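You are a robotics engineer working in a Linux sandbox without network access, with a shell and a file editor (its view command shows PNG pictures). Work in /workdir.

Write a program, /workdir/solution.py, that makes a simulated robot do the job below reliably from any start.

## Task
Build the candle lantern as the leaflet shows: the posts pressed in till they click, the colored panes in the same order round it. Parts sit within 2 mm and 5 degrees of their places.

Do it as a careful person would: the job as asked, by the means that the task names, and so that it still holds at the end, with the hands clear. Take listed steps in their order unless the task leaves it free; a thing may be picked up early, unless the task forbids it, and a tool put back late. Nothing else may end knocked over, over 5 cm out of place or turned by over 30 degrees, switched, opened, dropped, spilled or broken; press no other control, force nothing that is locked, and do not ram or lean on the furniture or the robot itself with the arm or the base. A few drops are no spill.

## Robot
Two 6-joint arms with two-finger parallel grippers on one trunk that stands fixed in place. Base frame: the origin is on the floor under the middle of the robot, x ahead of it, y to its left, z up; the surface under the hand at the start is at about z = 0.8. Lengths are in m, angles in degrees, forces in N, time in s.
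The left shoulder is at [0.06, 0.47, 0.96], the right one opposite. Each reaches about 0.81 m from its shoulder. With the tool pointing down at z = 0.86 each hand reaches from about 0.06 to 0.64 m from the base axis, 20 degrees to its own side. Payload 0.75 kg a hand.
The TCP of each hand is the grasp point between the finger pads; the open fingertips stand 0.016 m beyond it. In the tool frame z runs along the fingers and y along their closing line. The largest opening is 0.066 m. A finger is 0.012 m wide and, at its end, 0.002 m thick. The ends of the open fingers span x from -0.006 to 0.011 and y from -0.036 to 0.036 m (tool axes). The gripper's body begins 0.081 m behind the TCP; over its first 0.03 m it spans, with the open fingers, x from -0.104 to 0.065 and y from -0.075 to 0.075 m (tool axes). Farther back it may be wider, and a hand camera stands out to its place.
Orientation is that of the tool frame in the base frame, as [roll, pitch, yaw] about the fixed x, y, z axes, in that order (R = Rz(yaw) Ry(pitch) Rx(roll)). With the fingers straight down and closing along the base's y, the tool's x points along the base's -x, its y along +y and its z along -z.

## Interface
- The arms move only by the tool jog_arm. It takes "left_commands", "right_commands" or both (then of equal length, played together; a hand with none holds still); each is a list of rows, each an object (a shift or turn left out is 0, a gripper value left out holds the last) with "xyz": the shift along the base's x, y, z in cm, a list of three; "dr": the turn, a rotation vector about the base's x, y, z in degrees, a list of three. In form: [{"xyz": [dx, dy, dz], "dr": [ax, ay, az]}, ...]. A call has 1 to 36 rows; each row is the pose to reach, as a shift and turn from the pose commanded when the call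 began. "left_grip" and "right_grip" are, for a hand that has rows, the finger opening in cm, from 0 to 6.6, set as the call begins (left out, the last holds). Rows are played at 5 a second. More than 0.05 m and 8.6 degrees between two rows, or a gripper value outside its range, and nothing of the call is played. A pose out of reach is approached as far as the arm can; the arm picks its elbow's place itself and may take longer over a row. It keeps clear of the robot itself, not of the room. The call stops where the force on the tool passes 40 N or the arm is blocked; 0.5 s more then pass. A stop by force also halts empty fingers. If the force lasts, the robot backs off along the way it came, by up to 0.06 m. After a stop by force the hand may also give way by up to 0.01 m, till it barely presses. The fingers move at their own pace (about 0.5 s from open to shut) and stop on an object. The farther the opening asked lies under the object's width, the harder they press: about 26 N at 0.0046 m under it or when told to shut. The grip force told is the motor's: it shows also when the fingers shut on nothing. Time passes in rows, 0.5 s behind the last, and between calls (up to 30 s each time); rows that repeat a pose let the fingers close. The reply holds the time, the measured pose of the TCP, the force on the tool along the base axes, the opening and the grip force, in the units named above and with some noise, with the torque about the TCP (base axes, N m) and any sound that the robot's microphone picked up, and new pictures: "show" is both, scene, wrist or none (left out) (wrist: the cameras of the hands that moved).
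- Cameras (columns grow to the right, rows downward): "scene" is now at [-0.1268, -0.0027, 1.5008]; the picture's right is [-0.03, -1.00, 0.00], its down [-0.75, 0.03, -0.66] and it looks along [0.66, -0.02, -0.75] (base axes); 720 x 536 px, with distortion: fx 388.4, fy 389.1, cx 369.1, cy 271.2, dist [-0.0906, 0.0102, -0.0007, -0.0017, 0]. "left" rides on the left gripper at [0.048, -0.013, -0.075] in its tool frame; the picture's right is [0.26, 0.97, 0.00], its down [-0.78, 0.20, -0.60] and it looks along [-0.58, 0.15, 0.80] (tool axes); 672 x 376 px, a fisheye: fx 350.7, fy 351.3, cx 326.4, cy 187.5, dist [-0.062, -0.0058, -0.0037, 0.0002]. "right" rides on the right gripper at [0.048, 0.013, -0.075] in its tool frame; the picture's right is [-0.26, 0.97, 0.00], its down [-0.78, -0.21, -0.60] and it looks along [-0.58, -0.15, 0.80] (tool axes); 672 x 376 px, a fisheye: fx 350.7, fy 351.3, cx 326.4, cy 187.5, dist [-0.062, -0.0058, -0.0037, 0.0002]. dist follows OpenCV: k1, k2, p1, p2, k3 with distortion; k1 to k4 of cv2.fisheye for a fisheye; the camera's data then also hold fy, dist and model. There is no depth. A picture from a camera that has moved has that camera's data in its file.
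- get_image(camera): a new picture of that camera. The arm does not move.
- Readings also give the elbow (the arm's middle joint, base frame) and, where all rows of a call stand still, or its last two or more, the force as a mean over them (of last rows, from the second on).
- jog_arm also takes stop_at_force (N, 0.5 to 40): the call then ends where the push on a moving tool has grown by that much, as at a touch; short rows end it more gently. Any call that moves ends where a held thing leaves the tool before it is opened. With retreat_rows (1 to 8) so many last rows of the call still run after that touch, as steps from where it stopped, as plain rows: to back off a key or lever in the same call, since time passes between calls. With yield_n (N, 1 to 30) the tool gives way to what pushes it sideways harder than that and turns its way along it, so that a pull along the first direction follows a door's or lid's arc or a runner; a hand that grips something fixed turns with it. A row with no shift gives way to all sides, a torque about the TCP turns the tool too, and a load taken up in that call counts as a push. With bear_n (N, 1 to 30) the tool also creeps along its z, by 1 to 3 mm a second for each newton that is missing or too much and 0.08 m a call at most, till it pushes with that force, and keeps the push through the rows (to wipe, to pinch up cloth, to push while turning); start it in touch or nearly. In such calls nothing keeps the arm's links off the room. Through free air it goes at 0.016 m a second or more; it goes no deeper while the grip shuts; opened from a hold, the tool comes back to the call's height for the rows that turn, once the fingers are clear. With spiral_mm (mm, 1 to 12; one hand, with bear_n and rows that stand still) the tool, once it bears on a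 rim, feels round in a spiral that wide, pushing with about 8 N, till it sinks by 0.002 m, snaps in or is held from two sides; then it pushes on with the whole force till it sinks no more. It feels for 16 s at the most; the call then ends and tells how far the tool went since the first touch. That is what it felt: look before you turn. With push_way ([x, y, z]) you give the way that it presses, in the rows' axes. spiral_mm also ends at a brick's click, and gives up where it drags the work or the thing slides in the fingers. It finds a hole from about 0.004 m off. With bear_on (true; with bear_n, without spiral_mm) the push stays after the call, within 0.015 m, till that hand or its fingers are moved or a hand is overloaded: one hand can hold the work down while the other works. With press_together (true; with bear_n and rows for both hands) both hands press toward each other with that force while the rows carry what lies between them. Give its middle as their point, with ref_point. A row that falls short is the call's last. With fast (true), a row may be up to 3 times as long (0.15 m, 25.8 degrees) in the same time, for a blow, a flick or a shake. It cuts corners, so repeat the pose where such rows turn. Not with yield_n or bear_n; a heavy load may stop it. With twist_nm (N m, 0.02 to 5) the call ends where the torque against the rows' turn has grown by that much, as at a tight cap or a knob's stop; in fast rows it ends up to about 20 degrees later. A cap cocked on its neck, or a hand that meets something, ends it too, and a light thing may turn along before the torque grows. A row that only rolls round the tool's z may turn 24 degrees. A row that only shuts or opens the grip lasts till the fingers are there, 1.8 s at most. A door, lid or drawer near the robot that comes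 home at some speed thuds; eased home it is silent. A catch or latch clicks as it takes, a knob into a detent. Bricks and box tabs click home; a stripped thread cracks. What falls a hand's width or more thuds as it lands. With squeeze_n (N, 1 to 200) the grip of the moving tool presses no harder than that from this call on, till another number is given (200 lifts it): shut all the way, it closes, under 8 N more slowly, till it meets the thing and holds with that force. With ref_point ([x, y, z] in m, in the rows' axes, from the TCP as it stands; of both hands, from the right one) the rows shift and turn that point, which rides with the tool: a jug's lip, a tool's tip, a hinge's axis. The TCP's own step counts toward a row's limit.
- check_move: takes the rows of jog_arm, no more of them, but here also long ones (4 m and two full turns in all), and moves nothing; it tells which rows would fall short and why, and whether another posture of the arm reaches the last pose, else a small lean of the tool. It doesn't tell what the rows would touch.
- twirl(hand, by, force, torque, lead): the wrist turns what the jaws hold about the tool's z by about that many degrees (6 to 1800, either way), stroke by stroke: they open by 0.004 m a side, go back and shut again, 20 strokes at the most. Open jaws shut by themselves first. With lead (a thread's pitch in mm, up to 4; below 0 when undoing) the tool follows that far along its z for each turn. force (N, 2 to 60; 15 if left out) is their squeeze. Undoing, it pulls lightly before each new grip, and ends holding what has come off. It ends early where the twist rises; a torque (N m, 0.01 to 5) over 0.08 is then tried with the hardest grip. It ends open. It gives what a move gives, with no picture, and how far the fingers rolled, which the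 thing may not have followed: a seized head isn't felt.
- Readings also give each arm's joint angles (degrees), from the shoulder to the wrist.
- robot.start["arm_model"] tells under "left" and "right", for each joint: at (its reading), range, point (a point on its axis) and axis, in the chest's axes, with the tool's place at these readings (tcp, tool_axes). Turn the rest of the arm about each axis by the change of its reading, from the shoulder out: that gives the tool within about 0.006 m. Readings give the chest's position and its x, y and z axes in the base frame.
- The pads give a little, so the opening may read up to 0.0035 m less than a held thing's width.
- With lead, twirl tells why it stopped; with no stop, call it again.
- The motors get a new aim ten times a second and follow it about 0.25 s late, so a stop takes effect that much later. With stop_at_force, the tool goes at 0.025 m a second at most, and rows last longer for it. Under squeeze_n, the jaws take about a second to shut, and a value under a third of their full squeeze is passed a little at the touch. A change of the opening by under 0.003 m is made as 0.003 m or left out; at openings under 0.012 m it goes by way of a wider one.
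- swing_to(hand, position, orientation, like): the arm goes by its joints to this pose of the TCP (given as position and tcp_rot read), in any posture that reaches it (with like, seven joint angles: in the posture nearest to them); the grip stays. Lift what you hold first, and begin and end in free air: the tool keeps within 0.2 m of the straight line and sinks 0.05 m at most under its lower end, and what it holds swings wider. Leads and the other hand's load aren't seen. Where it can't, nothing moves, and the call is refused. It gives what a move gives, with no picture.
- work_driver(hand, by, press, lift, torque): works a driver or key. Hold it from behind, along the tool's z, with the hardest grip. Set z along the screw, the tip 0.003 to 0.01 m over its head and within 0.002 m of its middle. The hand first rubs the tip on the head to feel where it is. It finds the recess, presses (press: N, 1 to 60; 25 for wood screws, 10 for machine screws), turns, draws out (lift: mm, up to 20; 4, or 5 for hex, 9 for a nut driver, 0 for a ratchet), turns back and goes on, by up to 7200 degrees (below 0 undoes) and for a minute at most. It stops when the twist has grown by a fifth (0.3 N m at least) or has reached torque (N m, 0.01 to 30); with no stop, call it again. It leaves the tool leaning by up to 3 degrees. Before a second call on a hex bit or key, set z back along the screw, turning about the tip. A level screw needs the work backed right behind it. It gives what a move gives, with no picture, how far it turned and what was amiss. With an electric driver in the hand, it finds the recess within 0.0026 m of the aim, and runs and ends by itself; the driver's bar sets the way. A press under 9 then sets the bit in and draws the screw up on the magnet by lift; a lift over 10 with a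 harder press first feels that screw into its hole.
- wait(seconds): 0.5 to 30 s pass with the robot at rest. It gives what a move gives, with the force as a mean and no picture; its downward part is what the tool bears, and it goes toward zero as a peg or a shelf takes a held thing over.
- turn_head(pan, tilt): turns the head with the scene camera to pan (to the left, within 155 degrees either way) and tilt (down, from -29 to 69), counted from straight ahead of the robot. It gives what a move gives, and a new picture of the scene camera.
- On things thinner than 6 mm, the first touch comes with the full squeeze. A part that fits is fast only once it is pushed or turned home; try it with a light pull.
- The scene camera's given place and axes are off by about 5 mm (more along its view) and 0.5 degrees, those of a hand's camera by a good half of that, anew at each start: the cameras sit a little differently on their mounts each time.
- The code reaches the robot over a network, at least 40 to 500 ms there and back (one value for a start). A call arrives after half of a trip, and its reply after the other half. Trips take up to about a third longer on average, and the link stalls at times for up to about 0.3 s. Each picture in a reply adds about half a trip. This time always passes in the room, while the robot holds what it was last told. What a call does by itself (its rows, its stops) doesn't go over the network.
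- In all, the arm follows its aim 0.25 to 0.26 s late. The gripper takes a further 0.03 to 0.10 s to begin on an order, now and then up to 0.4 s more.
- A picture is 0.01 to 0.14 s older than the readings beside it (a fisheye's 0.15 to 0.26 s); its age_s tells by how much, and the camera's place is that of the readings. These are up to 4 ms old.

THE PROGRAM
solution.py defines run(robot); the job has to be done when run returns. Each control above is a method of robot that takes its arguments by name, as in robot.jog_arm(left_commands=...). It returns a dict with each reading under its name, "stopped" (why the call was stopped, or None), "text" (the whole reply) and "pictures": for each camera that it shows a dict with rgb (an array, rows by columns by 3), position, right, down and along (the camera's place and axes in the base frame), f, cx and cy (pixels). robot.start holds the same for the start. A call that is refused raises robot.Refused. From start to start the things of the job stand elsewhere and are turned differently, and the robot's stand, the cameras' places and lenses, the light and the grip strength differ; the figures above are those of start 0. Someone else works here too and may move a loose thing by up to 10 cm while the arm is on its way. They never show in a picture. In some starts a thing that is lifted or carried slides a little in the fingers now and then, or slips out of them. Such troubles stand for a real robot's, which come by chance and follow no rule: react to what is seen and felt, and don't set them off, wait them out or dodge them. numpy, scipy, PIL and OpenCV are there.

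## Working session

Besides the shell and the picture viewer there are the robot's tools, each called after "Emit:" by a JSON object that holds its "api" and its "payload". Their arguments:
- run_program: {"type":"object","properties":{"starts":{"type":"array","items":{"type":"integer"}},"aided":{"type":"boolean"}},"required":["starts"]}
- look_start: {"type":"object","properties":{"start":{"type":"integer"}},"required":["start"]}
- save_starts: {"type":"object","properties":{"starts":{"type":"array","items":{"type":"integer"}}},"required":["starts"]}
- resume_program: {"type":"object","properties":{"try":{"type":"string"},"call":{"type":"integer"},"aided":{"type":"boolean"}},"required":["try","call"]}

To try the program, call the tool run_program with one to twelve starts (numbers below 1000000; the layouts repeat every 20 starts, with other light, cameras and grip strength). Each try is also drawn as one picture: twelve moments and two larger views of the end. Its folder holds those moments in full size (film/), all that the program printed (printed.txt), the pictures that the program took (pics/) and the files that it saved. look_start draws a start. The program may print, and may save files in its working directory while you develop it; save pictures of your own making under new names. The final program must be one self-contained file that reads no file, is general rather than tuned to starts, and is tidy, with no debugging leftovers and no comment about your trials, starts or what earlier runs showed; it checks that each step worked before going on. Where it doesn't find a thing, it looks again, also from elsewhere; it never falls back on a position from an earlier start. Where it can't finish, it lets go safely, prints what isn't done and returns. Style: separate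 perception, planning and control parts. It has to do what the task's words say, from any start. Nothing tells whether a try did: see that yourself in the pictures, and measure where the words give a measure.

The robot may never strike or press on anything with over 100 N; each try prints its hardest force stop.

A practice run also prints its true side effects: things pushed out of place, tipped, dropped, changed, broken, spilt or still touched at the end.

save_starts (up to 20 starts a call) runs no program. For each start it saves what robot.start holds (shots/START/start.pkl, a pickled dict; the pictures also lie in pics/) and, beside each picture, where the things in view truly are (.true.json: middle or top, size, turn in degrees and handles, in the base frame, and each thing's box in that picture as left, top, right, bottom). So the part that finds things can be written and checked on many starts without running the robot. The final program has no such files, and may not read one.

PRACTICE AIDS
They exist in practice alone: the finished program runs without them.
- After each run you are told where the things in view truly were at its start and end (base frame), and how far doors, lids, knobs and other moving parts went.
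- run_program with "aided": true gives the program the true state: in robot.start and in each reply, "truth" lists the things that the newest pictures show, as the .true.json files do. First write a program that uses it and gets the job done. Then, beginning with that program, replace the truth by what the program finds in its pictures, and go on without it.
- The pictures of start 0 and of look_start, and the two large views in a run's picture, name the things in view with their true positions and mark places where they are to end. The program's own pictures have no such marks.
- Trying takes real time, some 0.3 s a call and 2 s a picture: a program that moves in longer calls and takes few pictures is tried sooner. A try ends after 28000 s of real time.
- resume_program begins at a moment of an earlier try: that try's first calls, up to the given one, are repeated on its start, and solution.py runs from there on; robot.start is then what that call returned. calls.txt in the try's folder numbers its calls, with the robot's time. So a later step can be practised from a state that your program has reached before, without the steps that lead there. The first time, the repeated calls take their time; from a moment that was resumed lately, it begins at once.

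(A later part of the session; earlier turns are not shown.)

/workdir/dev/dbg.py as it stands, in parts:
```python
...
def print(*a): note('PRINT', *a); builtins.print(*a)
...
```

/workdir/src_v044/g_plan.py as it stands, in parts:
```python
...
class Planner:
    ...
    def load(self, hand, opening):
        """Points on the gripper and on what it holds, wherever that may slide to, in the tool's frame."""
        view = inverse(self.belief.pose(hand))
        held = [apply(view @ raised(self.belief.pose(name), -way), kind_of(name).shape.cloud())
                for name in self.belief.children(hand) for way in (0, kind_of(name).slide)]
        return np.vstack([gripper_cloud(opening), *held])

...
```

View /workdir/tmp/a.png

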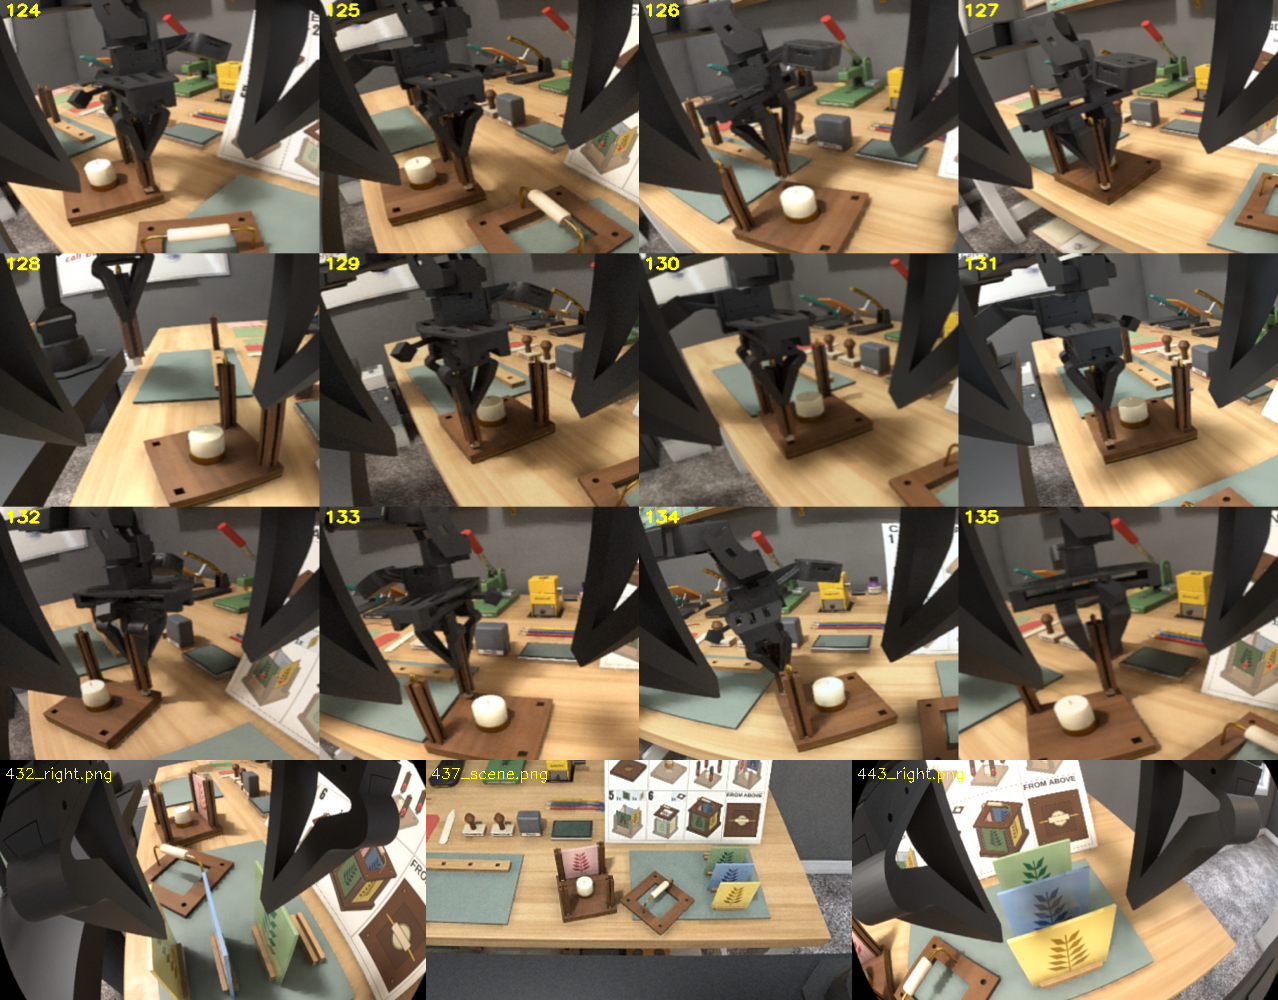

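Emit:
{"api": "run_program", "payload": {"starts": [136,137,138,139,140,141,142,143,144,145,146,147]}}

```text
start 136: the program ran to its end; ended at 1057 s after 507 calls; force stops 0; side effects: none; picture: runs/048_start136/film.png
truly, at the start (base frame, m): lantern plinth middle [0.419, 0.062, 0.809], turned -102.0 degrees; votive candle middle [0.41, 0.299, 0.832], turned 20.0 degrees; blue pane middle [0.407, -0.301, 0.857], turned -90.0 degrees; pink pane middle [0.507, -0.301, 0.857], turned -90.0 degrees; yellow pane middle [0.357, -0.301, 0.857], turned -90.0 degrees; green pane middle [0.457, -0.301, 0.857], turned -90.0 degrees; lantern top middle [0.357, -0.169, 0.836], turned 97.0 degrees; grooved post middle [0.456, 0.455, 0.87], turned -88.0 degrees; grooved post middle [0.458, 0.385, 0.87], turned -88.0 degrees; grooved post middle [0.46, 0.315, 0.87], turned -88.0 degrees; grooved post middle [0.462, 0.245, 0.87], turned -88.0 degrees; pane board middle [0.432, -0.236, 0.81], turned -90.0 degrees; leaflet middle [0.658, -0.19, 0.933], turned -90.0 degrees; post board middle [0.404, 0.349, 0.81], turned -88.0 degrees; self-inking stamp middle [0.6, 0.22, 0.835], turned -90.0 degrees; open ink pad middle [0.605, 0.11, 0.807], turned -90.0 degrees
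truly, at the end (base frame, m): lantern plinth middle [0.378, 0.005, 0.809], turned -87.0 degrees; blue pane middle [0.376, 0.053, 0.867], turned -176.0 degrees; pink pane middle [0.33, 0.002, 0.867], turned -87.0 degrees; yellow pane middle [0.426, 0.008, 0.867], turned 93.0 degrees; green pane middle [0.382, -0.043, 0.867], turned -177.0 degrees; lantern top middle [0.379, 0.005, 0.947], turned 3.0 degrees; grooved post middle [0.429, -0.04, 0.869], turned -88.0 degrees; grooved post middle [0.333, -0.046, 0.869], turned 4.0 degrees; grooved post middle [0.423, 0.055, 0.869], turned 3.0 degrees; grooved post middle [0.328, 0.05, 0.869], turned 3.0 degrees; post board middle [0.404, 0.349, 0.81], turned -88.0 degrees; gift tag middle [0.62, 0.535, 0.8], turned -95.0 degrees; gift tag middle [0.63, 0.615, 0.8], turned -84.0 degrees; paper creaser middle [0.624, 0.465, 0.803], turned -86.0 degrees
truly, parts that move: calculator plus key slides from 0 (shut) to 2 (open) mm: -0 at the start, -0 to -0 on the way, -0 at the end
The lantern is built.

start 137: the program ran to its end; ended at 1070 s after 509 calls; force stops 0; side effects: none; picture: runs/048_start137/film.png
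truly, at the start (base frame, m): lantern plinth middle [0.498, 0.087, 0.809], turned -24.0 degrees; votive candle middle [0.364, 0.262, 0.829], turned -156.0 degrees; blue pane middle [0.459, -0.26, 0.857], turned -89.0 degrees; pink pane middle [0.559, -0.258, 0.857], turned -89.0 degrees; yellow pane middle [0.409, -0.261, 0.857], turned -89.0 degrees; green pane middle [0.509, -0.259, 0.857], turned -89.0 degrees; lantern top middle [0.434, -0.117, 0.836], turned 39.0 degrees; grooved post middle [0.535, 0.465, 0.87], turned -90.0 degrees; grooved post middle [0.535, 0.395, 0.87], turned -90.0 degrees; grooved post middle [0.535, 0.325, 0.87], turned -90.0 degrees; grooved post middle [0.535, 0.255, 0.87], turned -90.0 degrees; card blank middle [0.67, 0.755, 0.8], turned -94.0 degrees
truly, at the end (base frame, m): lantern plinth middle [0.444, 0.04, 0.809], turned 177.0 degrees; blue pane middle [0.491, 0.037, 0.867], turned 86.0 degrees; pink pane middle [0.447, 0.089, 0.867], turned -4.0 degrees; yellow pane middle [0.441, -0.007, 0.867], turned 177.0 degrees; green pane middle [0.396, 0.043, 0.867], turned -93.0 degrees; lantern top middle [0.444, 0.041, 0.947], turned 87.0 degrees; grooved post middle [0.398, 0.091, 0.869], turned 87.0 degrees; grooved post middle [0.494, 0.085, 0.869], turned 177.0 degrees; grooved post middle [0.393, -0.005, 0.869], turned -3.0 degrees; grooved post middle [0.489, -0.01, 0.869], turned 177.0 degrees; post board middle [0.48, 0.36, 0.81], turned -90.0 degrees
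truly, parts that move: calculator two key slides from 0 (shut) to 2 (open) mm: -0 at the start, -0 to -0 on the way, -0 at the end; calculator zero key slides from 0 (shut) to 2 (open) mm: -0 at the start, -0 to -0 on the way, -0 at the end; calculator equals key slides from 0 (shut) to 2 (open) mm: -0 at the start, -0 to -0 on the way, -0 at the end
The lantern is built.

start 138: the program ran to its end; ended at 1013 s after 442 calls; force stops 0; side effects: none; picture: runs/048_start138/film.png
truly, at the start (base frame, m): lantern plinth middle [0.352, 0.117, 0.809], turned -155.0 degrees; votive candle middle [0.281, 0.25, 0.832], turned 76.0 degrees; blue pane middle [0.338, -0.25, 0.857], turned -88.0 degrees; pink pane middle [0.438, -0.247, 0.857], turned -88.0 degrees; yellow pane middle [0.288, -0.251, 0.857], turned -88.0 degrees; green pane middle [0.388, -0.249, 0.857], turned -88.0 degrees; lantern top middle [0.396, -0.111, 0.836], turned -107.0 degrees; grooved post middle [0.431, 0.487, 0.87], turned -89.0 degrees; grooved post middle [0.432, 0.417, 0.87], turned -89.0 degrees; grooved post middle [0.433, 0.347, 0.87], turned -89.0 degrees; grooved post middle [0.434, 0.277, 0.87], turned -89.0 degrees; self-inking stamp middle [0.55, 0.27, 0.835], turned -90.0 degrees; post board middle [0.378, 0.381, 0.81], turned -89.0 degrees; rubber stamp middle [0.55, 0.35, 0.834], turned -90.0 degrees; open ink pad middle [0.555, 0.16, 0.807], turned -90.0 degrees; pane board middle [0.361, -0.184, 0.81], turned -88.0 degrees
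truly, at the end (base frame, m): lantern plinth middle [0.337, 0.059, 0.809], turned -170.0 degrees; blue pane middle [0.384, 0.067, 0.867], turned 100.0 degrees; pink pane middle [0.328, 0.106, 0.867], turned 10.0 degrees; yellow pane middle [0.345, 0.012, 0.867], turned 10.0 degrees; green pane middle [0.29, 0.051, 0.867], turned -80.0 degrees; lantern top middle [0.336, 0.06, 0.947], turned -80.0 degrees; grooved post middle [0.298, 0.003, 0.869], turned -79.0 degrees; grooved post middle [0.281, 0.098, 0.869], turned -79.0 degrees; grooved post middle [0.393, 0.02, 0.869], turned -80.0 degrees; grooved post middle [0.376, 0.115, 0.869], turned -80.0 degrees; post board middle [0.377, 0.382, 0.81], turned -89.0 degrees; gift tag middle [0.57, 0.585, 0.8], turned -95.0 degrees; paper creaser middle [0.574, 0.515, 0.803], turned -86.0 degrees; rubber stamp middle [0.55, 0.43, 0.834], turned -90.0 degrees; gift tag middle [0.58, 0.665, 0.8], turned -84.0 degrees; card blank middle [0.57, 0.805, 0.8], turned -94.0 degrees
The lantern is built.

start 139: the program ran to its end; ended at 1046 s after 497 calls; force stops 0; side effects: none; picture: runs/048_start139/film.png
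truly, at the start (base frame, m): lantern plinth middle [0.527, 0.084, 0.809], turned -27.0 degrees; votive candle middle [0.453, 0.225, 0.832], turned -140.0 degrees; blue pane middle [0.503, -0.279, 0.857], turned -88.0 degrees; pink pane middle [0.603, -0.275, 0.857], turned -88.0 degrees; yellow pane middle [0.453, -0.281, 0.857], turned -88.0 degrees; green pane middle [0.553, -0.277, 0.857], turned -88.0 degrees; lantern top middle [0.543, -0.09, 0.836], turned -6.0 degrees; grooved post middle [0.576, 0.475, 0.87], turned -90.0 degrees; grooved post middle [0.575, 0.405, 0.87], turned -90.0 degrees; grooved post middle [0.575, 0.335, 0.87], turned -90.0 degrees; grooved post middle [0.574, 0.265, 0.87], turned -90.0 degrees
truly, at the end (base frame, m): lantern plinth middle [0.484, 0.051, 0.809], turned -177.0 degrees; blue pane middle [0.532, 0.053, 0.867], turned 93.0 degrees; pink pane middle [0.481, 0.099, 0.867], turned 3.0 degrees; yellow pane middle [0.486, 0.002, 0.867], turned -177.0 degrees; green pane middle [0.436, 0.047, 0.867], turned -87.0 degrees; lantern top middle [0.484, 0.05, 0.947], turned -86.0 degrees; grooved post middle [0.433, 0.096, 0.869], turned 92.0 degrees; grooved post middle [0.529, 0.101, 0.869], turned -177.0 degrees; grooved post middle [0.439, 0.0, 0.869], turned -176.0 degrees; grooved post middle [0.534, 0.005, 0.869], turned -177.0 degrees; post board middle [0.518, 0.371, 0.81], turned -90.0 degrees
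truly, parts that move: calculator two key slides from 0 (shut) to 2 (open) mm: -0 at the start, -0 to -0 on the way, -0 at the end; calculator zero key slides from 0 (shut) to 2 (open) mm: -0 at the start, -0 to -0 on the way, -0 at the end; calculator equals key slides from 0 (shut) to 2 (open) mm: -0 at the start, -0 to -0 on the way, -0 at the end; calculator plus key slides from 0 (shut) to 2 (open) mm: -0 at the start, -0 to -0 on the way, -0 at the end
The lantern is built.

start 140: the program ran to its end; ended at 962 s after 439 calls; force stops 0; side effects: none; picture: runs/048_start140/film.png
truly, at the start (base frame, m): lantern plinth middle [0.378, 0.016, 0.809], turned 165.0 degrees; votive candle middle [0.39, 0.34, 0.832], turned 149.0 degrees; blue pane middle [0.342, -0.324, 0.857], turned -91.0 degrees; pink pane middle [0.442, -0.325, 0.857], turned -91.0 degrees; yellow pane middle [0.292, -0.323, 0.857], turned -91.0 degrees; green pane middle [0.392, -0.325, 0.857], turned -91.0 degrees; lantern top middle [0.332, -0.189, 0.836], turned -172.0 degrees; grooved post middle [0.44, 0.415, 0.87], turned -92.0 degrees; grooved post middle [0.438, 0.345, 0.87], turned -92.0 degrees; grooved post middle [0.436, 0.275, 0.87], turned -92.0 degrees; grooved post middle [0.434, 0.205, 0.87], turned -92.0 degrees; pane board middle [0.368, -0.259, 0.81], turned -91.0 degrees; post board middle [0.382, 0.311, 0.81], turned -92.0 degrees; self-inking stamp middle [0.55, 0.17, 0.835], turned -90.0 degrees; open ink pad middle [0.555, 0.06, 0.807], turned -90.0 degrees; leaflet middle [0.604, -0.247, 0.933], turned -89.0 degrees
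truly, at the end (base frame, m): lantern plinth middle [0.33, -0.024, 0.809], turned -179.0 degrees; blue pane middle [0.282, -0.025, 0.867], turned 91.0 degrees; pink pane middle [0.331, -0.072, 0.867], turned 1.0 degrees; yellow pane middle [0.329, 0.024, 0.867], turned 1.0 degrees; green pane middle [0.378, -0.023, 0.867], turned -89.0 degrees; lantern top middle [0.331, -0.024, 0.947], turned -89.0 degrees; grooved post middle [0.283, -0.073, 0.869], turned -89.0 degrees; grooved post middle [0.281, 0.023, 0.869], turned -89.0 degrees; grooved post middle [0.379, -0.071, 0.869], turned 1.0 degrees; grooved post middle [0.377, 0.025, 0.869], turned -89.0 degrees; gift tag middle [0.58, 0.565, 0.8], turned -84.0 degrees; card blank middle [0.57, 0.705, 0.8], turned -94.0 degrees; gift tag middle [0.57, 0.485, 0.8], turned -95.0 degrees; post board middle [0.382, 0.312, 0.81], turned -92.0 degrees; paper creaser middle [0.574, 0.415, 0.803], turned -86.0 degrees; pane board middle [0.364, -0.26, 0.81], turned -91.0 degrees
truly, parts that move: calculator equals key slides from 0 (shut) to 2 (open) mm: -0 at the start, -0 to -0 on the way, -0 at the end
The lantern is built.

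start 141: the program ran to its end; ended at 1238 s after 484 calls; force stops 0; side effects: none; picture: runs/048_start141/film.png
truly, at the start (base frame, m): lantern plinth middle [0.459, 0.122, 0.809], turned 3.0 degrees; votive candle middle [0.468, 0.259, 0.828], turned -130.0 degrees; blue pane middle [0.416, -0.214, 0.857], turned -89.0 degrees; pink pane middle [0.516, -0.212, 0.857], turned -89.0 degrees; yellow pane middle [0.366, -0.215, 0.857], turned -89.0 degrees; green pane middle [0.466, -0.213, 0.857], turned -89.0 degrees; lantern top middle [0.426, -0.046, 0.836], turned -163.0 degrees; grooved post middle [0.467, 0.541, 0.87], turned -87.0 degrees; grooved post middle [0.471, 0.471, 0.87], turned -87.0 degrees; grooved post middle [0.475, 0.401, 0.87], turned -87.0 degrees; grooved post middle [0.479, 0.331, 0.87], turned -87.0 degrees; pane board middle [0.44, -0.148, 0.81], turned -89.0 degrees; post board middle [0.418, 0.433, 0.81], turned -87.0 degrees; self-inking stamp middle [0.6, 0.27, 0.835], turned -90.0 degrees; rubber stamp middle [0.6, 0.35, 0.834], turned -90.0 degrees; open ink pad middle [0.605, 0.16, 0.807], turned -90.0 degrees
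truly, at the end (base frame, m): lantern plinth middle [0.401, 0.098, 0.809], turned -173.0 degrees; blue pane middle [0.448, 0.103, 0.867], turned 96.0 degrees; pink pane middle [0.396, 0.146, 0.867], turned 6.0 degrees; yellow pane middle [0.406, 0.05, 0.867], turned -173.0 degrees; green pane middle [0.353, 0.092, 0.867], turned -83.0 degrees; lantern top middle [0.4, 0.098, 0.947], turned -84.0 degrees; grooved post middle [0.347, 0.14, 0.869], turned 96.0 degrees; grooved post middle [0.443, 0.151, 0.869], turned -83.0 degrees; grooved post middle [0.358, 0.045, 0.869], turned -173.0 degrees; grooved post middle [0.454, 0.056, 0.869], turned -173.0 degrees; post board middle [0.417, 0.433, 0.81], turned -87.0 degrees; gift tag middle [0.62, 0.585, 0.8], turned -95.0 degrees; paper creaser middle [0.624, 0.515, 0.803], turned -86.0 degrees; rubber stamp middle [0.6, 0.43, 0.834], turned -90.0 degrees; gift tag middle [0.63, 0.665, 0.8], turned -84.0 degrees
truly, parts that move: calculator two key slides from 0 (shut) to 2 (open) mm: -0 at the start, -0 to -0 on the way, -0 at the end; calculator zero key slides from 0 (shut) to 2 (open) mm: -0 at the start, -0 to -0 on the way, -0 at the end; calculator equals key slides from 0 (shut) to 2 (open) mm: -0 at the start, -0 to -0 on the way, -0 at the end
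The lantern is built.

start 142: the program ran to its end; ended at 1043 s after 477 calls; force stops 0; side effects: none; picture: runs/048_start142/film.png
truly, at the start (base frame, m): lantern plinth middle [0.344, 0.0, 0.809], turned -109.0 degrees; votive candle middle [0.478, 0.086, 0.829], turned -142.0 degrees; blue pane middle [0.338, -0.388, 0.857], turned -95.0 degrees; pink pane middle [0.437, -0.396, 0.857], turned -95.0 degrees; yellow pane middle [0.288, -0.384, 0.857], turned -95.0 degrees; green pane middle [0.387, -0.392, 0.857], turned -95.0 degrees; lantern top middle [0.374, -0.243, 0.836], turned -95.0 degrees; grooved post middle [0.435, 0.365, 0.87], turned -90.0 degrees; grooved post middle [0.435, 0.295, 0.87], turned -90.0 degrees; grooved post middle [0.435, 0.225, 0.87], turned -90.0 degrees; grooved post middle [0.435, 0.155, 0.87], turned -90.0 degrees; pane board middle [0.368, -0.325, 0.81], turned -95.0 degrees; post board middle [0.38, 0.26, 0.81], turned -90.0 degrees; self-inking stamp middle [0.55, 0.12, 0.835], turned -90.0 degrees; leaflet middle [0.608, -0.29, 0.933], turned -90.0 degrees; open ink pad middle [0.555, 0.01, 0.807], turned -90.0 degrees
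truly, at the end (base frame, m): lantern plinth middle [0.33, -0.069, 0.809], turned -95.0 degrees; blue pane middle [0.334, -0.021, 0.867], turned -6.0 degrees; pink pane middle [0.282, -0.065, 0.867], turned -95.0 degrees; yellow pane middle [0.378, -0.074, 0.867], turned 85.0 degrees; green pane middle [0.325, -0.117, 0.867], turned 174.0 degrees; lantern top middle [0.329, -0.07, 0.947], turned 175.0 degrees; grooved post middle [0.373, -0.122, 0.869], turned 175.0 degrees; grooved post middle [0.277, -0.113, 0.869], turned 85.0 degrees; grooved post middle [0.382, -0.026, 0.869], turned -5.0 degrees; grooved post middle [0.286, -0.017, 0.869], turned 84.0 degrees; pane board middle [0.364, -0.325, 0.81], turned -95.0 degrees; card blank middle [0.57, 0.655, 0.8], turned -94.0 degrees; gift tag middle [0.58, 0.515, 0.8], turned -84.0 degrees; gift tag middle [0.57, 0.435, 0.8], turned -95.0 degrees
truly, parts that move: calculator equals key slides from 0 (shut) to 2 (open) mm: -0 at the start, -0 to -0 on the way, -0 at the end; calculator plus key slides from 0 (shut) to 2 (open) mm: -0 at the start, -0 to -0 on the way, -0 at the end
The lantern is built.

start 143: the program ran to its end; ended at 1207 s after 543 calls; force stops 0; side effects: none; picture: runs/048_start143/film.png
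truly, at the start (base frame, m): lantern plinth middle [0.369, 0.091, 0.809], turned -1.0 degrees; votive candle middle [0.38, 0.504, 0.832], turned -63.0 degrees; blue pane middle [0.35, -0.294, 0.857], turned -93.0 degrees; pink pane middle [0.449, -0.3, 0.857], turned -93.0 degrees; yellow pane middle [0.3, -0.292, 0.857], turned -93.0 degrees; green pane middle [0.399, -0.297, 0.857], turned -93.0 degrees; lantern top middle [0.336, -0.107, 0.836], turned 99.0 degrees; grooved post middle [0.429, 0.454, 0.87], turned -88.0 degrees; grooved post middle [0.432, 0.384, 0.87], turned -88.0 degrees; grooved post middle [0.435, 0.314, 0.87], turned -88.0 degrees; grooved post middle [0.437, 0.245, 0.87], turned -88.0 degrees; pane board middle [0.378, -0.231, 0.81], turned -93.0 degrees; self-inking stamp middle [0.55, 0.22, 0.835], turned -90.0 degrees; open ink pad middle [0.555, 0.11, 0.807], turned -90.0 degrees; post board middle [0.378, 0.347, 0.81], turned -88.0 degrees; leaflet middle [0.608, -0.19, 0.933], turned -90.0 degrees
truly, at the end (base frame, m): lantern plinth middle [0.344, 0.039, 0.809], turned 14.0 degrees; blue pane middle [0.39, 0.051, 0.867], turned 104.0 degrees; pink pane middle [0.333, 0.086, 0.867], turned -165.0 degrees; yellow pane middle [0.357, -0.008, 0.867], turned 14.0 degrees; green pane middle [0.298, 0.027, 0.867], turned -76.0 degrees; lantern top middle [0.344, 0.039, 0.947], turned 105.0 degrees; grooved post middle [0.31, -0.02, 0.869], turned -76.0 degrees; grooved post middle [0.286, 0.073, 0.869], turned -75.0 degrees; grooved post middle [0.403, 0.004, 0.869], turned 14.0 degrees; grooved post middle [0.379, 0.097, 0.869], turned -75.0 degrees; post board middle [0.377, 0.347, 0.81], turned -88.0 degrees; gift tag middle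 [0.57, 0.535, 0.8], turned -95.0 degrees; gift tag middle [0.58, 0.615, 0.8], turned -84.0 degrees; paper creaser middle [0.574, 0.465, 0.803], turned -86.0 degrees; card blank middle [0.57, 0.755, 0.8], turned -94.0 degrees; rubber stamp middle [0.55, 0.38, 0.834], turned -90.0 degrees
The lantern is built.

start 144: the program ran to its end; ended at 1050 s after 465 calls; force stops 0; side effects: none; picture: runs/048_start144/film.png
truly, at the start (base frame, m): lantern plinth middle [0.345, 0.08, 0.809], turned -114.0 degrees; votive candle middle [0.369, 0.306, 0.832], turned -104.0 degrees; blue pane middle [0.357, -0.27, 0.857], turned -89.0 degrees; pink pane middle [0.457, -0.269, 0.857], turned -89.0 degrees; yellow pane middle [0.307, -0.271, 0.857], turned -89.0 degrees; green pane middle [0.407, -0.269, 0.857], turned -89.0 degrees; lantern top middle [0.323, -0.105, 0.836], turned 135.0 degrees; grooved post middle [0.427, 0.495, 0.87], turned -91.0 degrees; grooved post middle [0.425, 0.425, 0.87], turned -91.0 degrees; grooved post middle [0.424, 0.355, 0.87], turned -91.0 degrees; grooved post middle [0.422, 0.285, 0.87], turned -91.0 degrees; pane board middle [0.381, -0.205, 0.81], turned -89.0 degrees; self-inking stamp middle [0.55, 0.22, 0.835], turned -90.0 degrees; rubber stamp middle [0.55, 0.3, 0.834], turned -90.0 degrees; post board middle [0.369, 0.391, 0.81], turned -91.0 degrees; open ink pad middle [0.555, 0.11, 0.807], turned -90.0 degrees
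truly, at the end (base frame, m): lantern plinth middle [0.357, 0.043, 0.809], turned -18.0 degrees; blue pane middle [0.403, 0.029, 0.867], turned -108.0 degrees; pink pane middle [0.371, 0.089, 0.867], turned 162.0 degrees; yellow pane middle [0.343, -0.003, 0.867], turned 162.0 degrees; green pane middle [0.311, 0.058, 0.867], turned -108.0 degrees; lantern top middle [0.357, 0.044, 0.947], turned 73.0 degrees; grooved post middle [0.388, -0.017, 0.869], turned -18.0 degrees; grooved post middle [0.297, 0.012, 0.869], turned -17.0 degrees; grooved post middle [0.417, 0.075, 0.869], turned -18.0 degrees; grooved post middle [0.326, 0.103, 0.869], turned -18.0 degrees; post board middle [0.367, 0.391, 0.81], turned -91.0 degrees; gift tag middle [0.57, 0.535, 0.8], turned -95.0 degrees; gift tag middle [0.58, 0.615, 0.8], turned -84.0 degrees; paper creaser middle [0.574, 0.465, 0.803], turned -86.0 degrees; card blank middle [0.57, 0.755, 0.8], turned -94.0 degrees; rubber stamp middle [0.55, 0.38, 0.834], turned -90.0 degrees
truly, parts that move: calculator zero key slides from 0 (shut) to 2 (open) mm: -0 at the start, -0 to -0 on the way, -0 at the end
The lantern is built.

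start 145: the program ran to its end; ended at 970 s after 429 calls; force stops 0; side effects: none; picture: runs/048_start145/film.png
truly, at the start (base frame, m): lantern plinth middle [0.325, 0.027, 0.809], turned 176.0 degrees; votive candle middle [0.291, 0.442, 0.832], turned -27.0 degrees; blue pane middle [0.337, -0.339, 0.857], turned -95.0 degrees; pink pane middle [0.437, -0.348, 0.857], turned -95.0 degrees; yellow pane middle [0.288, -0.334, 0.857], turned -95.0 degrees; green pane middle [0.387, -0.343, 0.857], turned -95.0 degrees; lantern top middle [0.398, -0.142, 0.836], turned 87.0 degrees; grooved post middle [0.411, 0.45, 0.87], turned -89.0 degrees; grooved post middle [0.412, 0.38, 0.87], turned -89.0 degrees; grooved post middle [0.412, 0.31, 0.87], turned -89.0 degrees; grooved post middle [0.413, 0.24, 0.87], turned -89.0 degrees; self-inking stamp middle [0.55, 0.17, 0.835], turned -90.0 degrees; post board middle [0.357, 0.344, 0.81], turned -89.0 degrees; pane board middle [0.369, -0.276, 0.81], turned -95.0 degrees; rubber stamp middle [0.55, 0.25, 0.834], turned -90.0 degrees; open ink pad middle [0.555, 0.06, 0.807], turned -90.0 degrees
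truly, at the end (base frame, m): lantern plinth middle [0.328, -0.005, 0.809], turned -168.0 degrees; blue pane middle [0.281, -0.015, 0.867], turned 102.0 degrees; pink pane middle [0.337, -0.052, 0.867], turned 12.0 degrees; yellow pane middle [0.318, 0.042, 0.867], turned 12.0 degrees; green pane middle [0.375, 0.005, 0.867], turned -78.0 degrees; lantern top middle [0.328, -0.005, 0.947], turned 102.0 degrees; grooved post middle [0.291, -0.062, 0.869], turned -78.0 degrees; grooved post middle [0.271, 0.032, 0.869], turned -79.0 degrees; grooved post middle [0.385, -0.042, 0.869], turned 102.0 degrees; grooved post middle [0.365, 0.052, 0.869], turned -78.0 degrees; post board middle [0.357, 0.344, 0.81], turned -89.0 degrees; gift tag middle [0.58, 0.565, 0.8], turned -84.0 degrees; gift tag middle [0.57, 0.485, 0.8], turned -95.0 degrees; card blank middle [0.57, 0.705, 0.8], turned -94.0 degrees; pane board middle [0.365, -0.276, 0.81], turned -96.0 degrees; paper creaser middle [0.574, 0.415, 0.803], turned -86.0 degrees
The lantern is built.

start 146: the program ran to its end; ended at 372 s after 114 calls; force stops 0; side effects: none; picture: runs/048_start146/film.png
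truly, at the start (base frame, m): lantern plinth middle [0.465, -0.051, 0.809], turned -168.0 degrees; votive candle middle [0.413, 0.131, 0.832], turned -179.0 degrees; blue pane middle [0.452, -0.414, 0.857], turned -93.0 degrees; pink pane middle [0.552, -0.42, 0.857], turned -93.0 degrees; yellow pane middle [0.402, -0.411, 0.857], turned -93.0 degrees; green pane middle [0.502, -0.417, 0.857], turned -93.0 degrees; lantern top middle [0.506, -0.252, 0.836], turned -64.0 degrees; grooved post middle [0.539, 0.339, 0.87], turned -90.0 degrees; grooved post middle [0.539, 0.269, 0.87], turned -90.0 degrees; grooved post middle [0.539, 0.199, 0.87], turned -90.0 degrees; grooved post middle [0.539, 0.129, 0.87], turned -90.0 degrees; pane board middle [0.481, -0.35, 0.81], turned -93.0 degrees; card blank middle [0.67, 0.605, 0.8], turned -94.0 degrees; leaflet middle [0.708, -0.34, 0.933], turned -90.0 degrees; booklet middle [0.69, 0.765, 0.801], turned -87.0 degrees; open ink pad middle [0.655, -0.04, 0.807], turned -90.0 degrees
truly, at the end (base frame, m): lantern plinth middle [0.45, -0.014, 0.809], turned -169.0 degrees; votive candle middle [0.495, 0.104, 0.827], turned 51.0 degrees; blue pane middle [0.452, -0.414, 0.857], turned -93.0 degrees; pink pane middle [0.552, -0.42, 0.857], turned -93.0 degrees; yellow pane middle [0.402, -0.411, 0.857], turned -93.0 degrees; green pane middle [0.502, -0.417, 0.857], turned -93.0 degrees; lantern top middle [0.506, -0.252, 0.836], turned -64.0 degrees; grooved post middle [0.539, 0.339, 0.87], turned -90.0 degrees; grooved post middle [0.539, 0.269, 0.87], turned -90.0 degrees; grooved post middle [0.539, 0.199, 0.87], turned -90.0 degrees; grooved post middle [0.539, 0.129, 0.87], turned -90.0 degrees; pane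 board middle [0.481, -0.35, 0.81], turned -93.0 degrees
While fitting the candle: the left arm was stopped: stopped in row 18 (left hand): the held thing left the tool; the commanded pose is now the measured one.
While fitting the candle: the candle is out of reach.
While fitting the candle: the candle is out of reach.
While fitting the candle: the candle is out of reach.
While fitting the candle: the candle is out of reach.
Not done: the candle is not fitted; the first post is not fitted; the second post is not fitted; the third post is not fitted; the fourth post is not fitted; the pink pane is not fitted; the blue pane is not fitted; the green pane is not fitted; the yellow pane is not fitted; the top is not fitted.

start 147: the program ran to its end; ended at 498 s after 268 calls; force stops 6, the hardest at 40 N; side effects: lantern post1 is still touched; picture: runs/048_start147/film.png
truly, at the start (base frame, m): lantern plinth middle [0.455, -0.069, 0.809], turned 14.0 degrees; votive candle middle [0.396, 0.137, 0.832], turned 32.0 degrees; blue pane middle [0.448, -0.445, 0.857], turned -88.0 degrees; pink pane middle [0.548, -0.441, 0.857], turned -88.0 degrees; yellow pane middle [0.398, -0.446, 0.857], turned -88.0 degrees; green pane middle [0.498, -0.443, 0.857], turned -88.0 degrees; lantern top middle [0.468, -0.297, 0.836], turned -88.0 degrees; grooved post middle [0.538, 0.328, 0.87], turned -91.0 degrees; grooved post middle [0.537, 0.258, 0.87], turned -91.0 degrees; grooved post middle [0.537, 0.188, 0.87], turned -91.0 degrees; grooved post middle [0.536, 0.118, 0.87], turned -91.0 degrees; pane board middle [0.471, -0.379, 0.81], turned -88.0 degrees; card blank middle [0.67, 0.605, 0.8], turned -94.0 degrees; booklet middle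 [0.69, 0.765, 0.801], turned -87.0 degrees; gift tag middle [0.68, 0.465, 0.8], turned -84.0 degrees; leaflet middle [0.708, -0.34, 0.933], turned -90.0 degrees
truly, at the end (base frame, m): lantern plinth middle [0.402, -0.035, 0.837], turned 83.0 degrees; votive candle middle [0.404, -0.025, 0.856], turned -26.0 degrees; blue pane middle [0.448, -0.445, 0.857], turned -88.0 degrees; pink pane middle [0.548, -0.441, 0.857], turned -88.0 degrees; yellow pane middle [0.398, -0.446, 0.857], turned -88.0 degrees; green pane middle [0.498, -0.443, 0.857], turned -88.0 degrees; lantern top middle [0.468, -0.297, 0.836], turned -88.0 degrees; grooved post middle [0.536, 0.329, 0.87], turned -90.0 degrees; grooved post middle [0.355, -0.046, 0.913], turned 84.0 degrees; grooved post middle [0.46, 0.026, 0.868], turned 173.0 degrees; grooved post middle [0.365, 0.039, 0.872], turned 173.0 degrees; open ink pad middle [0.655, -0.04, 0.807], turned -90.0 degrees; post board middle [0.48, 0.224, 0.81], turned -90.0 degrees; self-inking stamp middle [0.65, 0.07, 0.835], turned -90.0 degrees; pane board middle [0.471, -0.379, 0.81], turned -88.0 degrees; rubber stamp middle [0.65, 0.15, 0.834], turned -90.0 degrees
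While fitting the third post: the third post sticks on its way down.
While fitting the third post: the left arm was stopped: stopped in row 10 (left hand): the force on the tool passed its limit at 40 N (the readings are from after the stop); the commanded pose is now the measured one.
While fitting the third post: the left arm was stopped: stopped in row 6 (left hand): the force on the tool passed its limit at 40 N (the readings are from after the stop); the commanded pose is now the measured one.
While fitting the third post: the left arm was stopped: stopped in row 7 (left hand): the force on the tool passed its limit at 40 N (the readings are from after the stop); the commanded pose is now the measured one.
While fitting the third post: the left arm was stopped: stopped in row 5 (left hand): the force on the tool passed its limit at 40 N (the readings are from after the stop); the commanded pose is now the measured one.
While putting a part back: the left arm was stopped: stopped in row 7 (left hand): the force on the tool passed its limit at 40 N (the readings are from after the stop); the commanded pose is now the measured one.
While taking the left hand away: the left arm was stopped: stopped in row 4 (left hand): the force on the tool passed its limit at 40 N (the readings are from after the stop); the commanded pose is now the measured one.
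Not done: the third post is not fitted; the fourth post is not fitted; the pink pane is not fitted; the blue pane is not fitted; the green pane is not fitted; the yellow pane is not fitted; the top is not fitted.
```

```bash
cd /workdir; tail -75 runs/048_start147/calls.txt | tr '\n' ';'; ls runs/048_start147/pics | grep png | tail -30 | tr '\n' ' '
```

```text
194 365.5 s jog_arm;195 367.0 s jog_arm;196 369.2 s jog_arm;197 369.2 s get_image;198 378.5 s jog_arm;199 386.4 s jog_arm;200 394.3 s jog_arm;201 395.9 s jog_arm;202 407.6 s jog_arm;203 407.7 s get_image;204 410.5 s jog_arm;205 410.5 s get_image;206 410.6 s get_image;207 417.2 s jog_arm;208 417.3 s get_image;209 417.9 s get_image;210 420.4 s jog_arm;211 420.5 s get_image;212 421.2 s get_image;213 423.9 s jog_arm;214 423.9 s get_image;215 424.7 s get_image;216 427.2 s jog_arm;217 427.3 s get_image;218 427.7 s get_image;219 430.4 s jog_arm;220 430.4 s get_image;221 431.3 s get_image;222 434.0 s jog_arm;223 434.0 s get_image;224 435.0 s get_image;225 437.6 s jog_arm;226 437.7 s get_image;227 438.4 s get_image;228 440.6 s jog_arm;229 440.7 s get_image;230 441.3 s get_image;231 443.4 s jog_arm;232 443.5 s get_image;233 444.1 s get_image;234 446.2 s jog_arm;235 446.3 s get_image;236 446.9 s get_image;237 449.8 s jog_arm;238 449.9 s get_image;239 450.8 s get_image;240 453.5 s jog_arm;241 453.6 s get_image;242 454.2 s get_image;243 456.3 s jog_arm;244 456.4 s get_image;245 457.4 s get_image;246 460.3 s jog_arm;247 460.3 s get_image;248 461.1 s get_image;249 463.8 s jog_arm;250 463.9 s get_image;251 464.6 s get_image;252 467.1 s jog_arm;253 467.2 s get_image;254 468.1 s get_image;255 471.0 s jog_arm;256 471.1 s get_image;257 471.9 s get_image;258 480.3 s jog_arm;259 481.0 s swing_to;260 484.2 s jog_arm;261 485.0 s swing_to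;262 487.2 s jog_arm;263 487.9 s swing_to;264 490.5 s jog_arm;265 491.3 s swing_to;266 493.2 s jog_arm;267 496.0 s jog_arm;268 497.6 s jog_arm;249_right.png 250_left.png 252_right.png 253_left.png 256_right.png 257_left.png 259_right.png 260_left.png 262_right.png 263_left.png 265_right.png 266_left.png 268_right.png 269_left.png 271_right.png 272_left.png 274_right.png 275_left.png 278_right.png 279_left.png 281_right.png 282_left.png 284_right.png 285_left.png 287_right.png 288_left.png 290_right.png 291_left.png 293_right.png 294_left.png 
```

View /workdir/runs/048_start147/film.png

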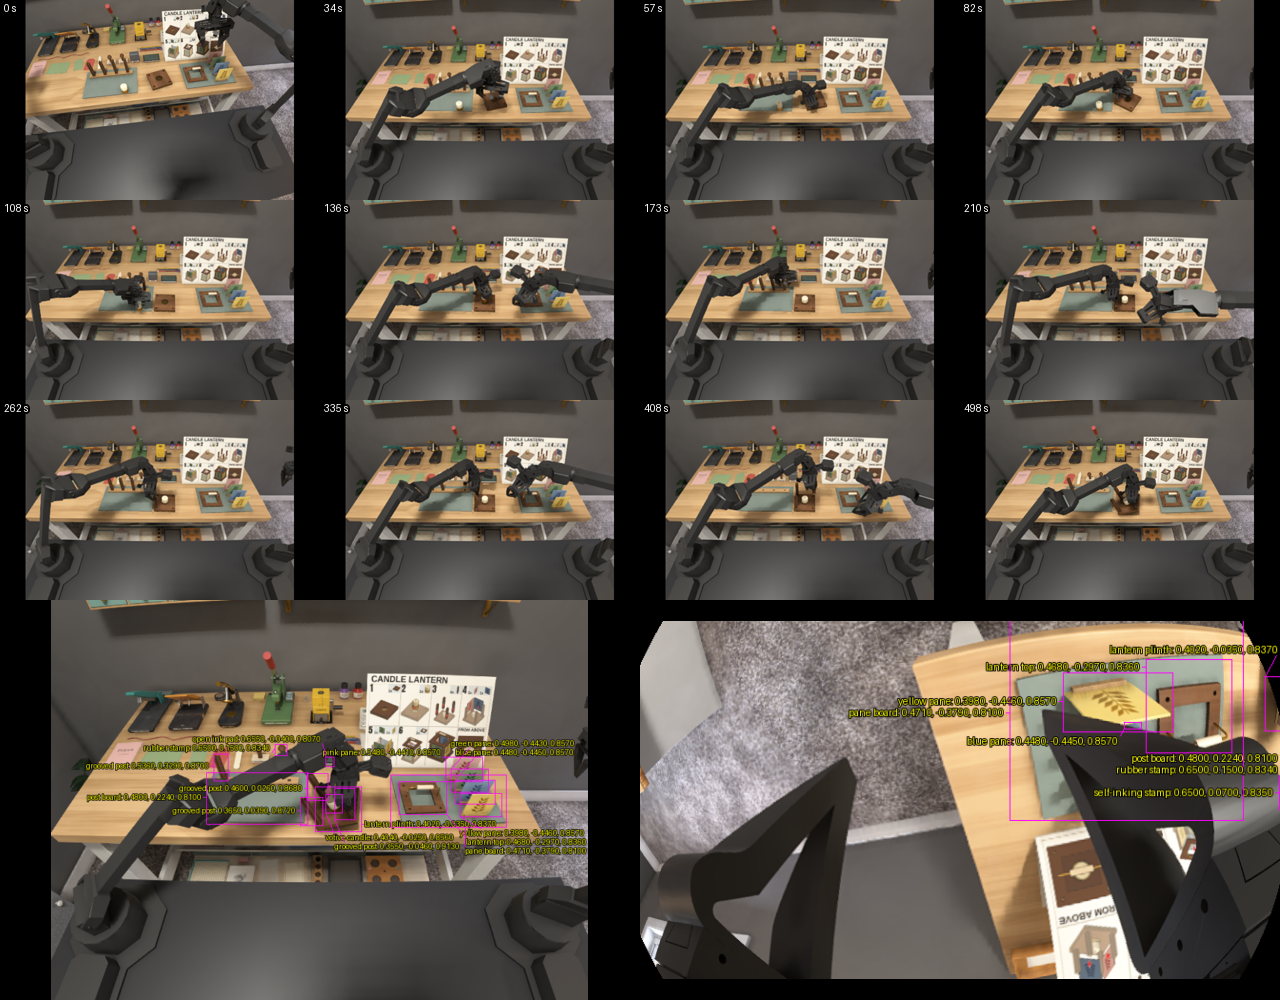

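```bash
cd /workdir && python3 - <<'EOF'
import glob,cv2,numpy as np
def hand(p):
    im=np.ascontiguousarray(cv2.imread(p)[::-1,::-1]); im=im[150:376,230:470]; im=cv2.resize(im,(320,301),interpolation=cv2.INTER_CUBIC); im=(255*(im/255.)**.7).astype(np.uint8); cv2.putText(im,p.split('/')[-1],(4,18),0,.5,(0,255,255),1); return im
r='runs/048_start147/pics/'
a=[hand(r+f'{n}_right.png') for n in (274,278,281,284,287,290,293)]+[hand(r+'294_left.png')]
cv2.imwrite('tmp/a.png',np.vstack([np.hstack(a[:4]),np.hstack(a[4:])]))
EOF
cat runs/048_start147/printed.txt | head -3; for n in 279 282 285 288 291 294; do python3 -c "
import json;d=json.load(open('runs/048_start147/pics/${n}_left.json'));print($n,d['position'],d['along'])"; done
```

```text
While fitting the third post: the third post sticks on its way down.
While fitting the third post: the left arm was stopped: stopped in row 10 (left hand): the force on the tool passed its limit at 40 N (the readings are from after the stop); the commanded pose is now the measured one.
While fitting the third post: the left arm was stopped: stopped in row 6 (left hand): the force on the tool passed its limit at 40 N (the readings are from after the stop); the commanded pose is now the measured one.
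279 [0.3737, 0.0017, 0.9352] [0.1783, -0.7265, -0.6636]
282 [0.371, 0.0009, 0.9298] [0.1822, -0.7288, -0.6599]
285 [0.3709, 0.0011, 0.9261] [0.1803, -0.7276, -0.6619]
288 [0.371, 0.0008, 0.9249] [0.1831, -0.7261, -0.6626]
291 [0.3713, -0.0001, 0.924] [0.1847, -0.7296, -0.6585]
294 [0.3715, -0.0002, 0.9229] [0.1822, -0.7338, -0.6544]
```

View /workdir/tmp/a.png

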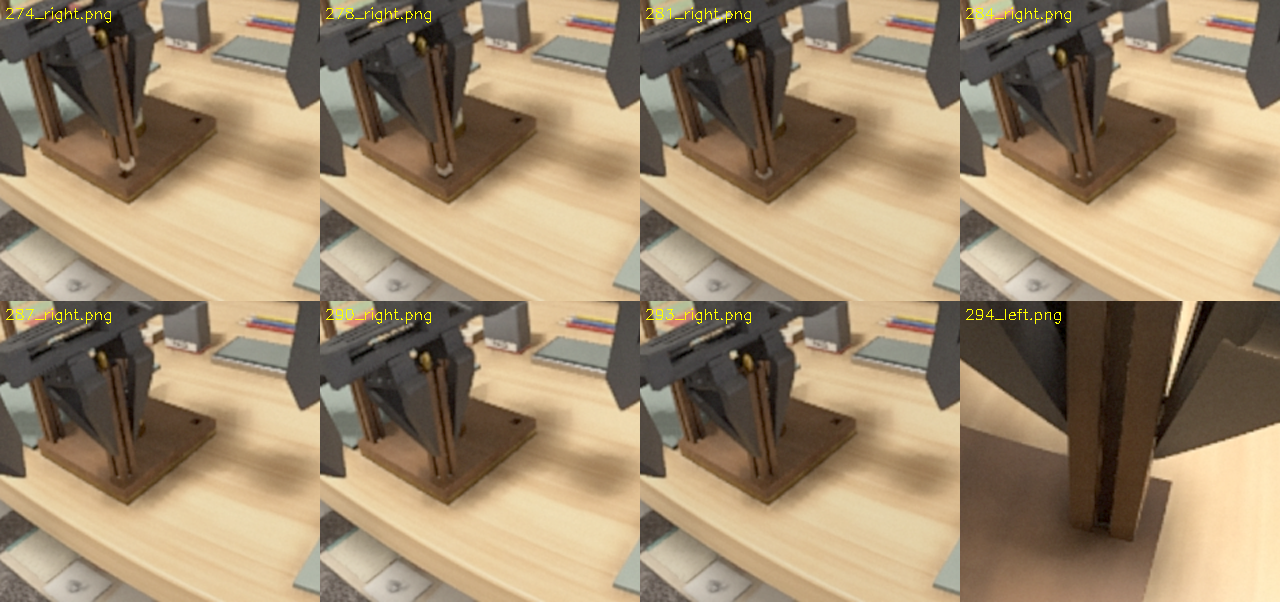

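```bash
cd /workdir && for f in $(grep -l "sticks on its way" runs/*/out.txt); do echo == $f; grep -B17 "sticks on its way" $f | grep -v "^  hover" | cut -c1-150 | tail -17; done 2>/dev/null | tail -80
```

```text
== runs/027_start73/out.txt
  SINK [0. 0.] [[-0.19, 1.65, -5.8], [-0.19, 1.63, -5.75]] F [ 1.3 -0.7  1.8] free 0.5 q [ 43.59  50.57  47.67  10.1   71.49 -46.62]
  look 257 right plinth:183/0.97 fourth post:21/0.90
  look 258 left fourth post:298/0.88 plinth:310/0.88
  seen [[-0.64, 1.2, -11.0], [-0.65, 1.27, -10.91]]
  look 260 right plinth:190/0.95 fourth post:27/0.93
  look 261 left fourth post:302/0.87 plinth:324/0.91
lowered #261 t489 F [-4.8, 4.0, -0.4] w 0.0151 
[[0.74, 0.39, -4.1], [0.74, 0.42, -4.13]] release 0.0
  look 263 right plinth:188/0.95 fourth post:30/0.90
  look 264 left fourth post:302/0.85 plinth:328/0.95
lowered #264 t493 F [-7.5, 8.0, -0.9] w 0.0151 
[[0.44, 0.28, -5.02], [0.44, 0.26, -4.94]] release 0.0
  look 266 right plinth:190/0.97 fourth post:31/0.84
  look 267 left fourth post:303/0.86 plinth:327/0.92
lowered #267 t496 F [-5.3, 5.1, 1.0] w 0.0151 
[[0.5, 0.32, -4.99], [0.5, 0.32, -4.91]] release 0.0
PRINT While fitting the fourth post: the fourth post sticks on its way down.
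== runs/027_start79/out.txt
  SINK [0. 0.] [[0.33, -0.49, -5.11], [0.33, -0.49, -5.14]] F [ 2.6 -2.6  2.3] free 2.3 q [42.73 59.68 29.24 -7.59 81.51 48.9 ]
  look 152 right plinth:94/0.99 first post:21/0.71
  look 153 left first post:272/0.88 plinth:113/0.99
  seen [[0.55, -0.37, -4.94], [0.55, -0.38, -4.96]]
  look 155 right plinth:97/0.93 first post:29/0.83
  look 156 left first post:277/0.90 plinth:120/0.99
lowered #156 t314 F [-0.2, 0.1, 1.3] w 0.0152 
[[2.55, -2.32, 2.32], [2.54, -2.32, 2.37]] release 0.0
  look 158 right plinth:98/0.96 first post:29/0.86
  look 159 left first post:280/0.93 plinth:122/0.99
lowered #159 t319 F [-9.8, 9.6, -0.7] w 0.0152 
[[2.9, -1.46, 0.13], [2.9, -1.47, 0.25]] release 0.0
  look 161 right plinth:99/0.97 first post:27/0.81
  look 162 left first post:278/0.91 plinth:113/0.98
lowered #162 t323 F [-9.7, 8.8, -1.4] w 0.0152 
[[2.17, -1.45, 0.86], [2.17, -1.46, 0.84]] release 0.0
PRINT While fitting the first post: the first post sticks on its way down.
== runs/044_start2016/out.txt
  look 309 left fourth post:450/0.90 plinth:387/0.97
  seen [[0.17, -0.93, -5.11], [0.17, -0.98, -5.06]]
lowered #309 t543 F [8.3, -10.2, 2.7] w 0.0151 
[[0.17, -0.93, -5.11], [0.17, -0.98, -5.06]] release 0.0
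  look 311 right plinth:115/0.93 fourth post:39/0.67
  look 312 left fourth post:452/0.88 plinth:379/0.93
lowered #312 t547 F [5.8, -6.4, 5.7] w 0.0151 
[[-0.1, -2.16, -5.11], [-0.1, -2.32, -5.02]] release 0.0
  look 314 right plinth:121/0.93 fourth post:38/0.79
  look 315 left fourth post:454/0.92 plinth:383/0.91
lowered #315 t551 F [5.7, -5.9, 7.0] w 0.0151 
[[-0.17, -2.2, -5.09], [-0.18, -2.36, -4.99]] release 0.0
  look 317 right plinth:123/0.90 fourth post:40/0.68
  look 318 left fourth post:451/0.87 plinth:382/0.98
lowered #318 t554 F [2.1, -2.6, 8.8] w 0.0151 
[[1.9, -2.28, -5.22], [1.9, -2.35, -5.06]] release 0.0
PRINT While fitting the fourth post: the fourth post sticks on its way down.
```

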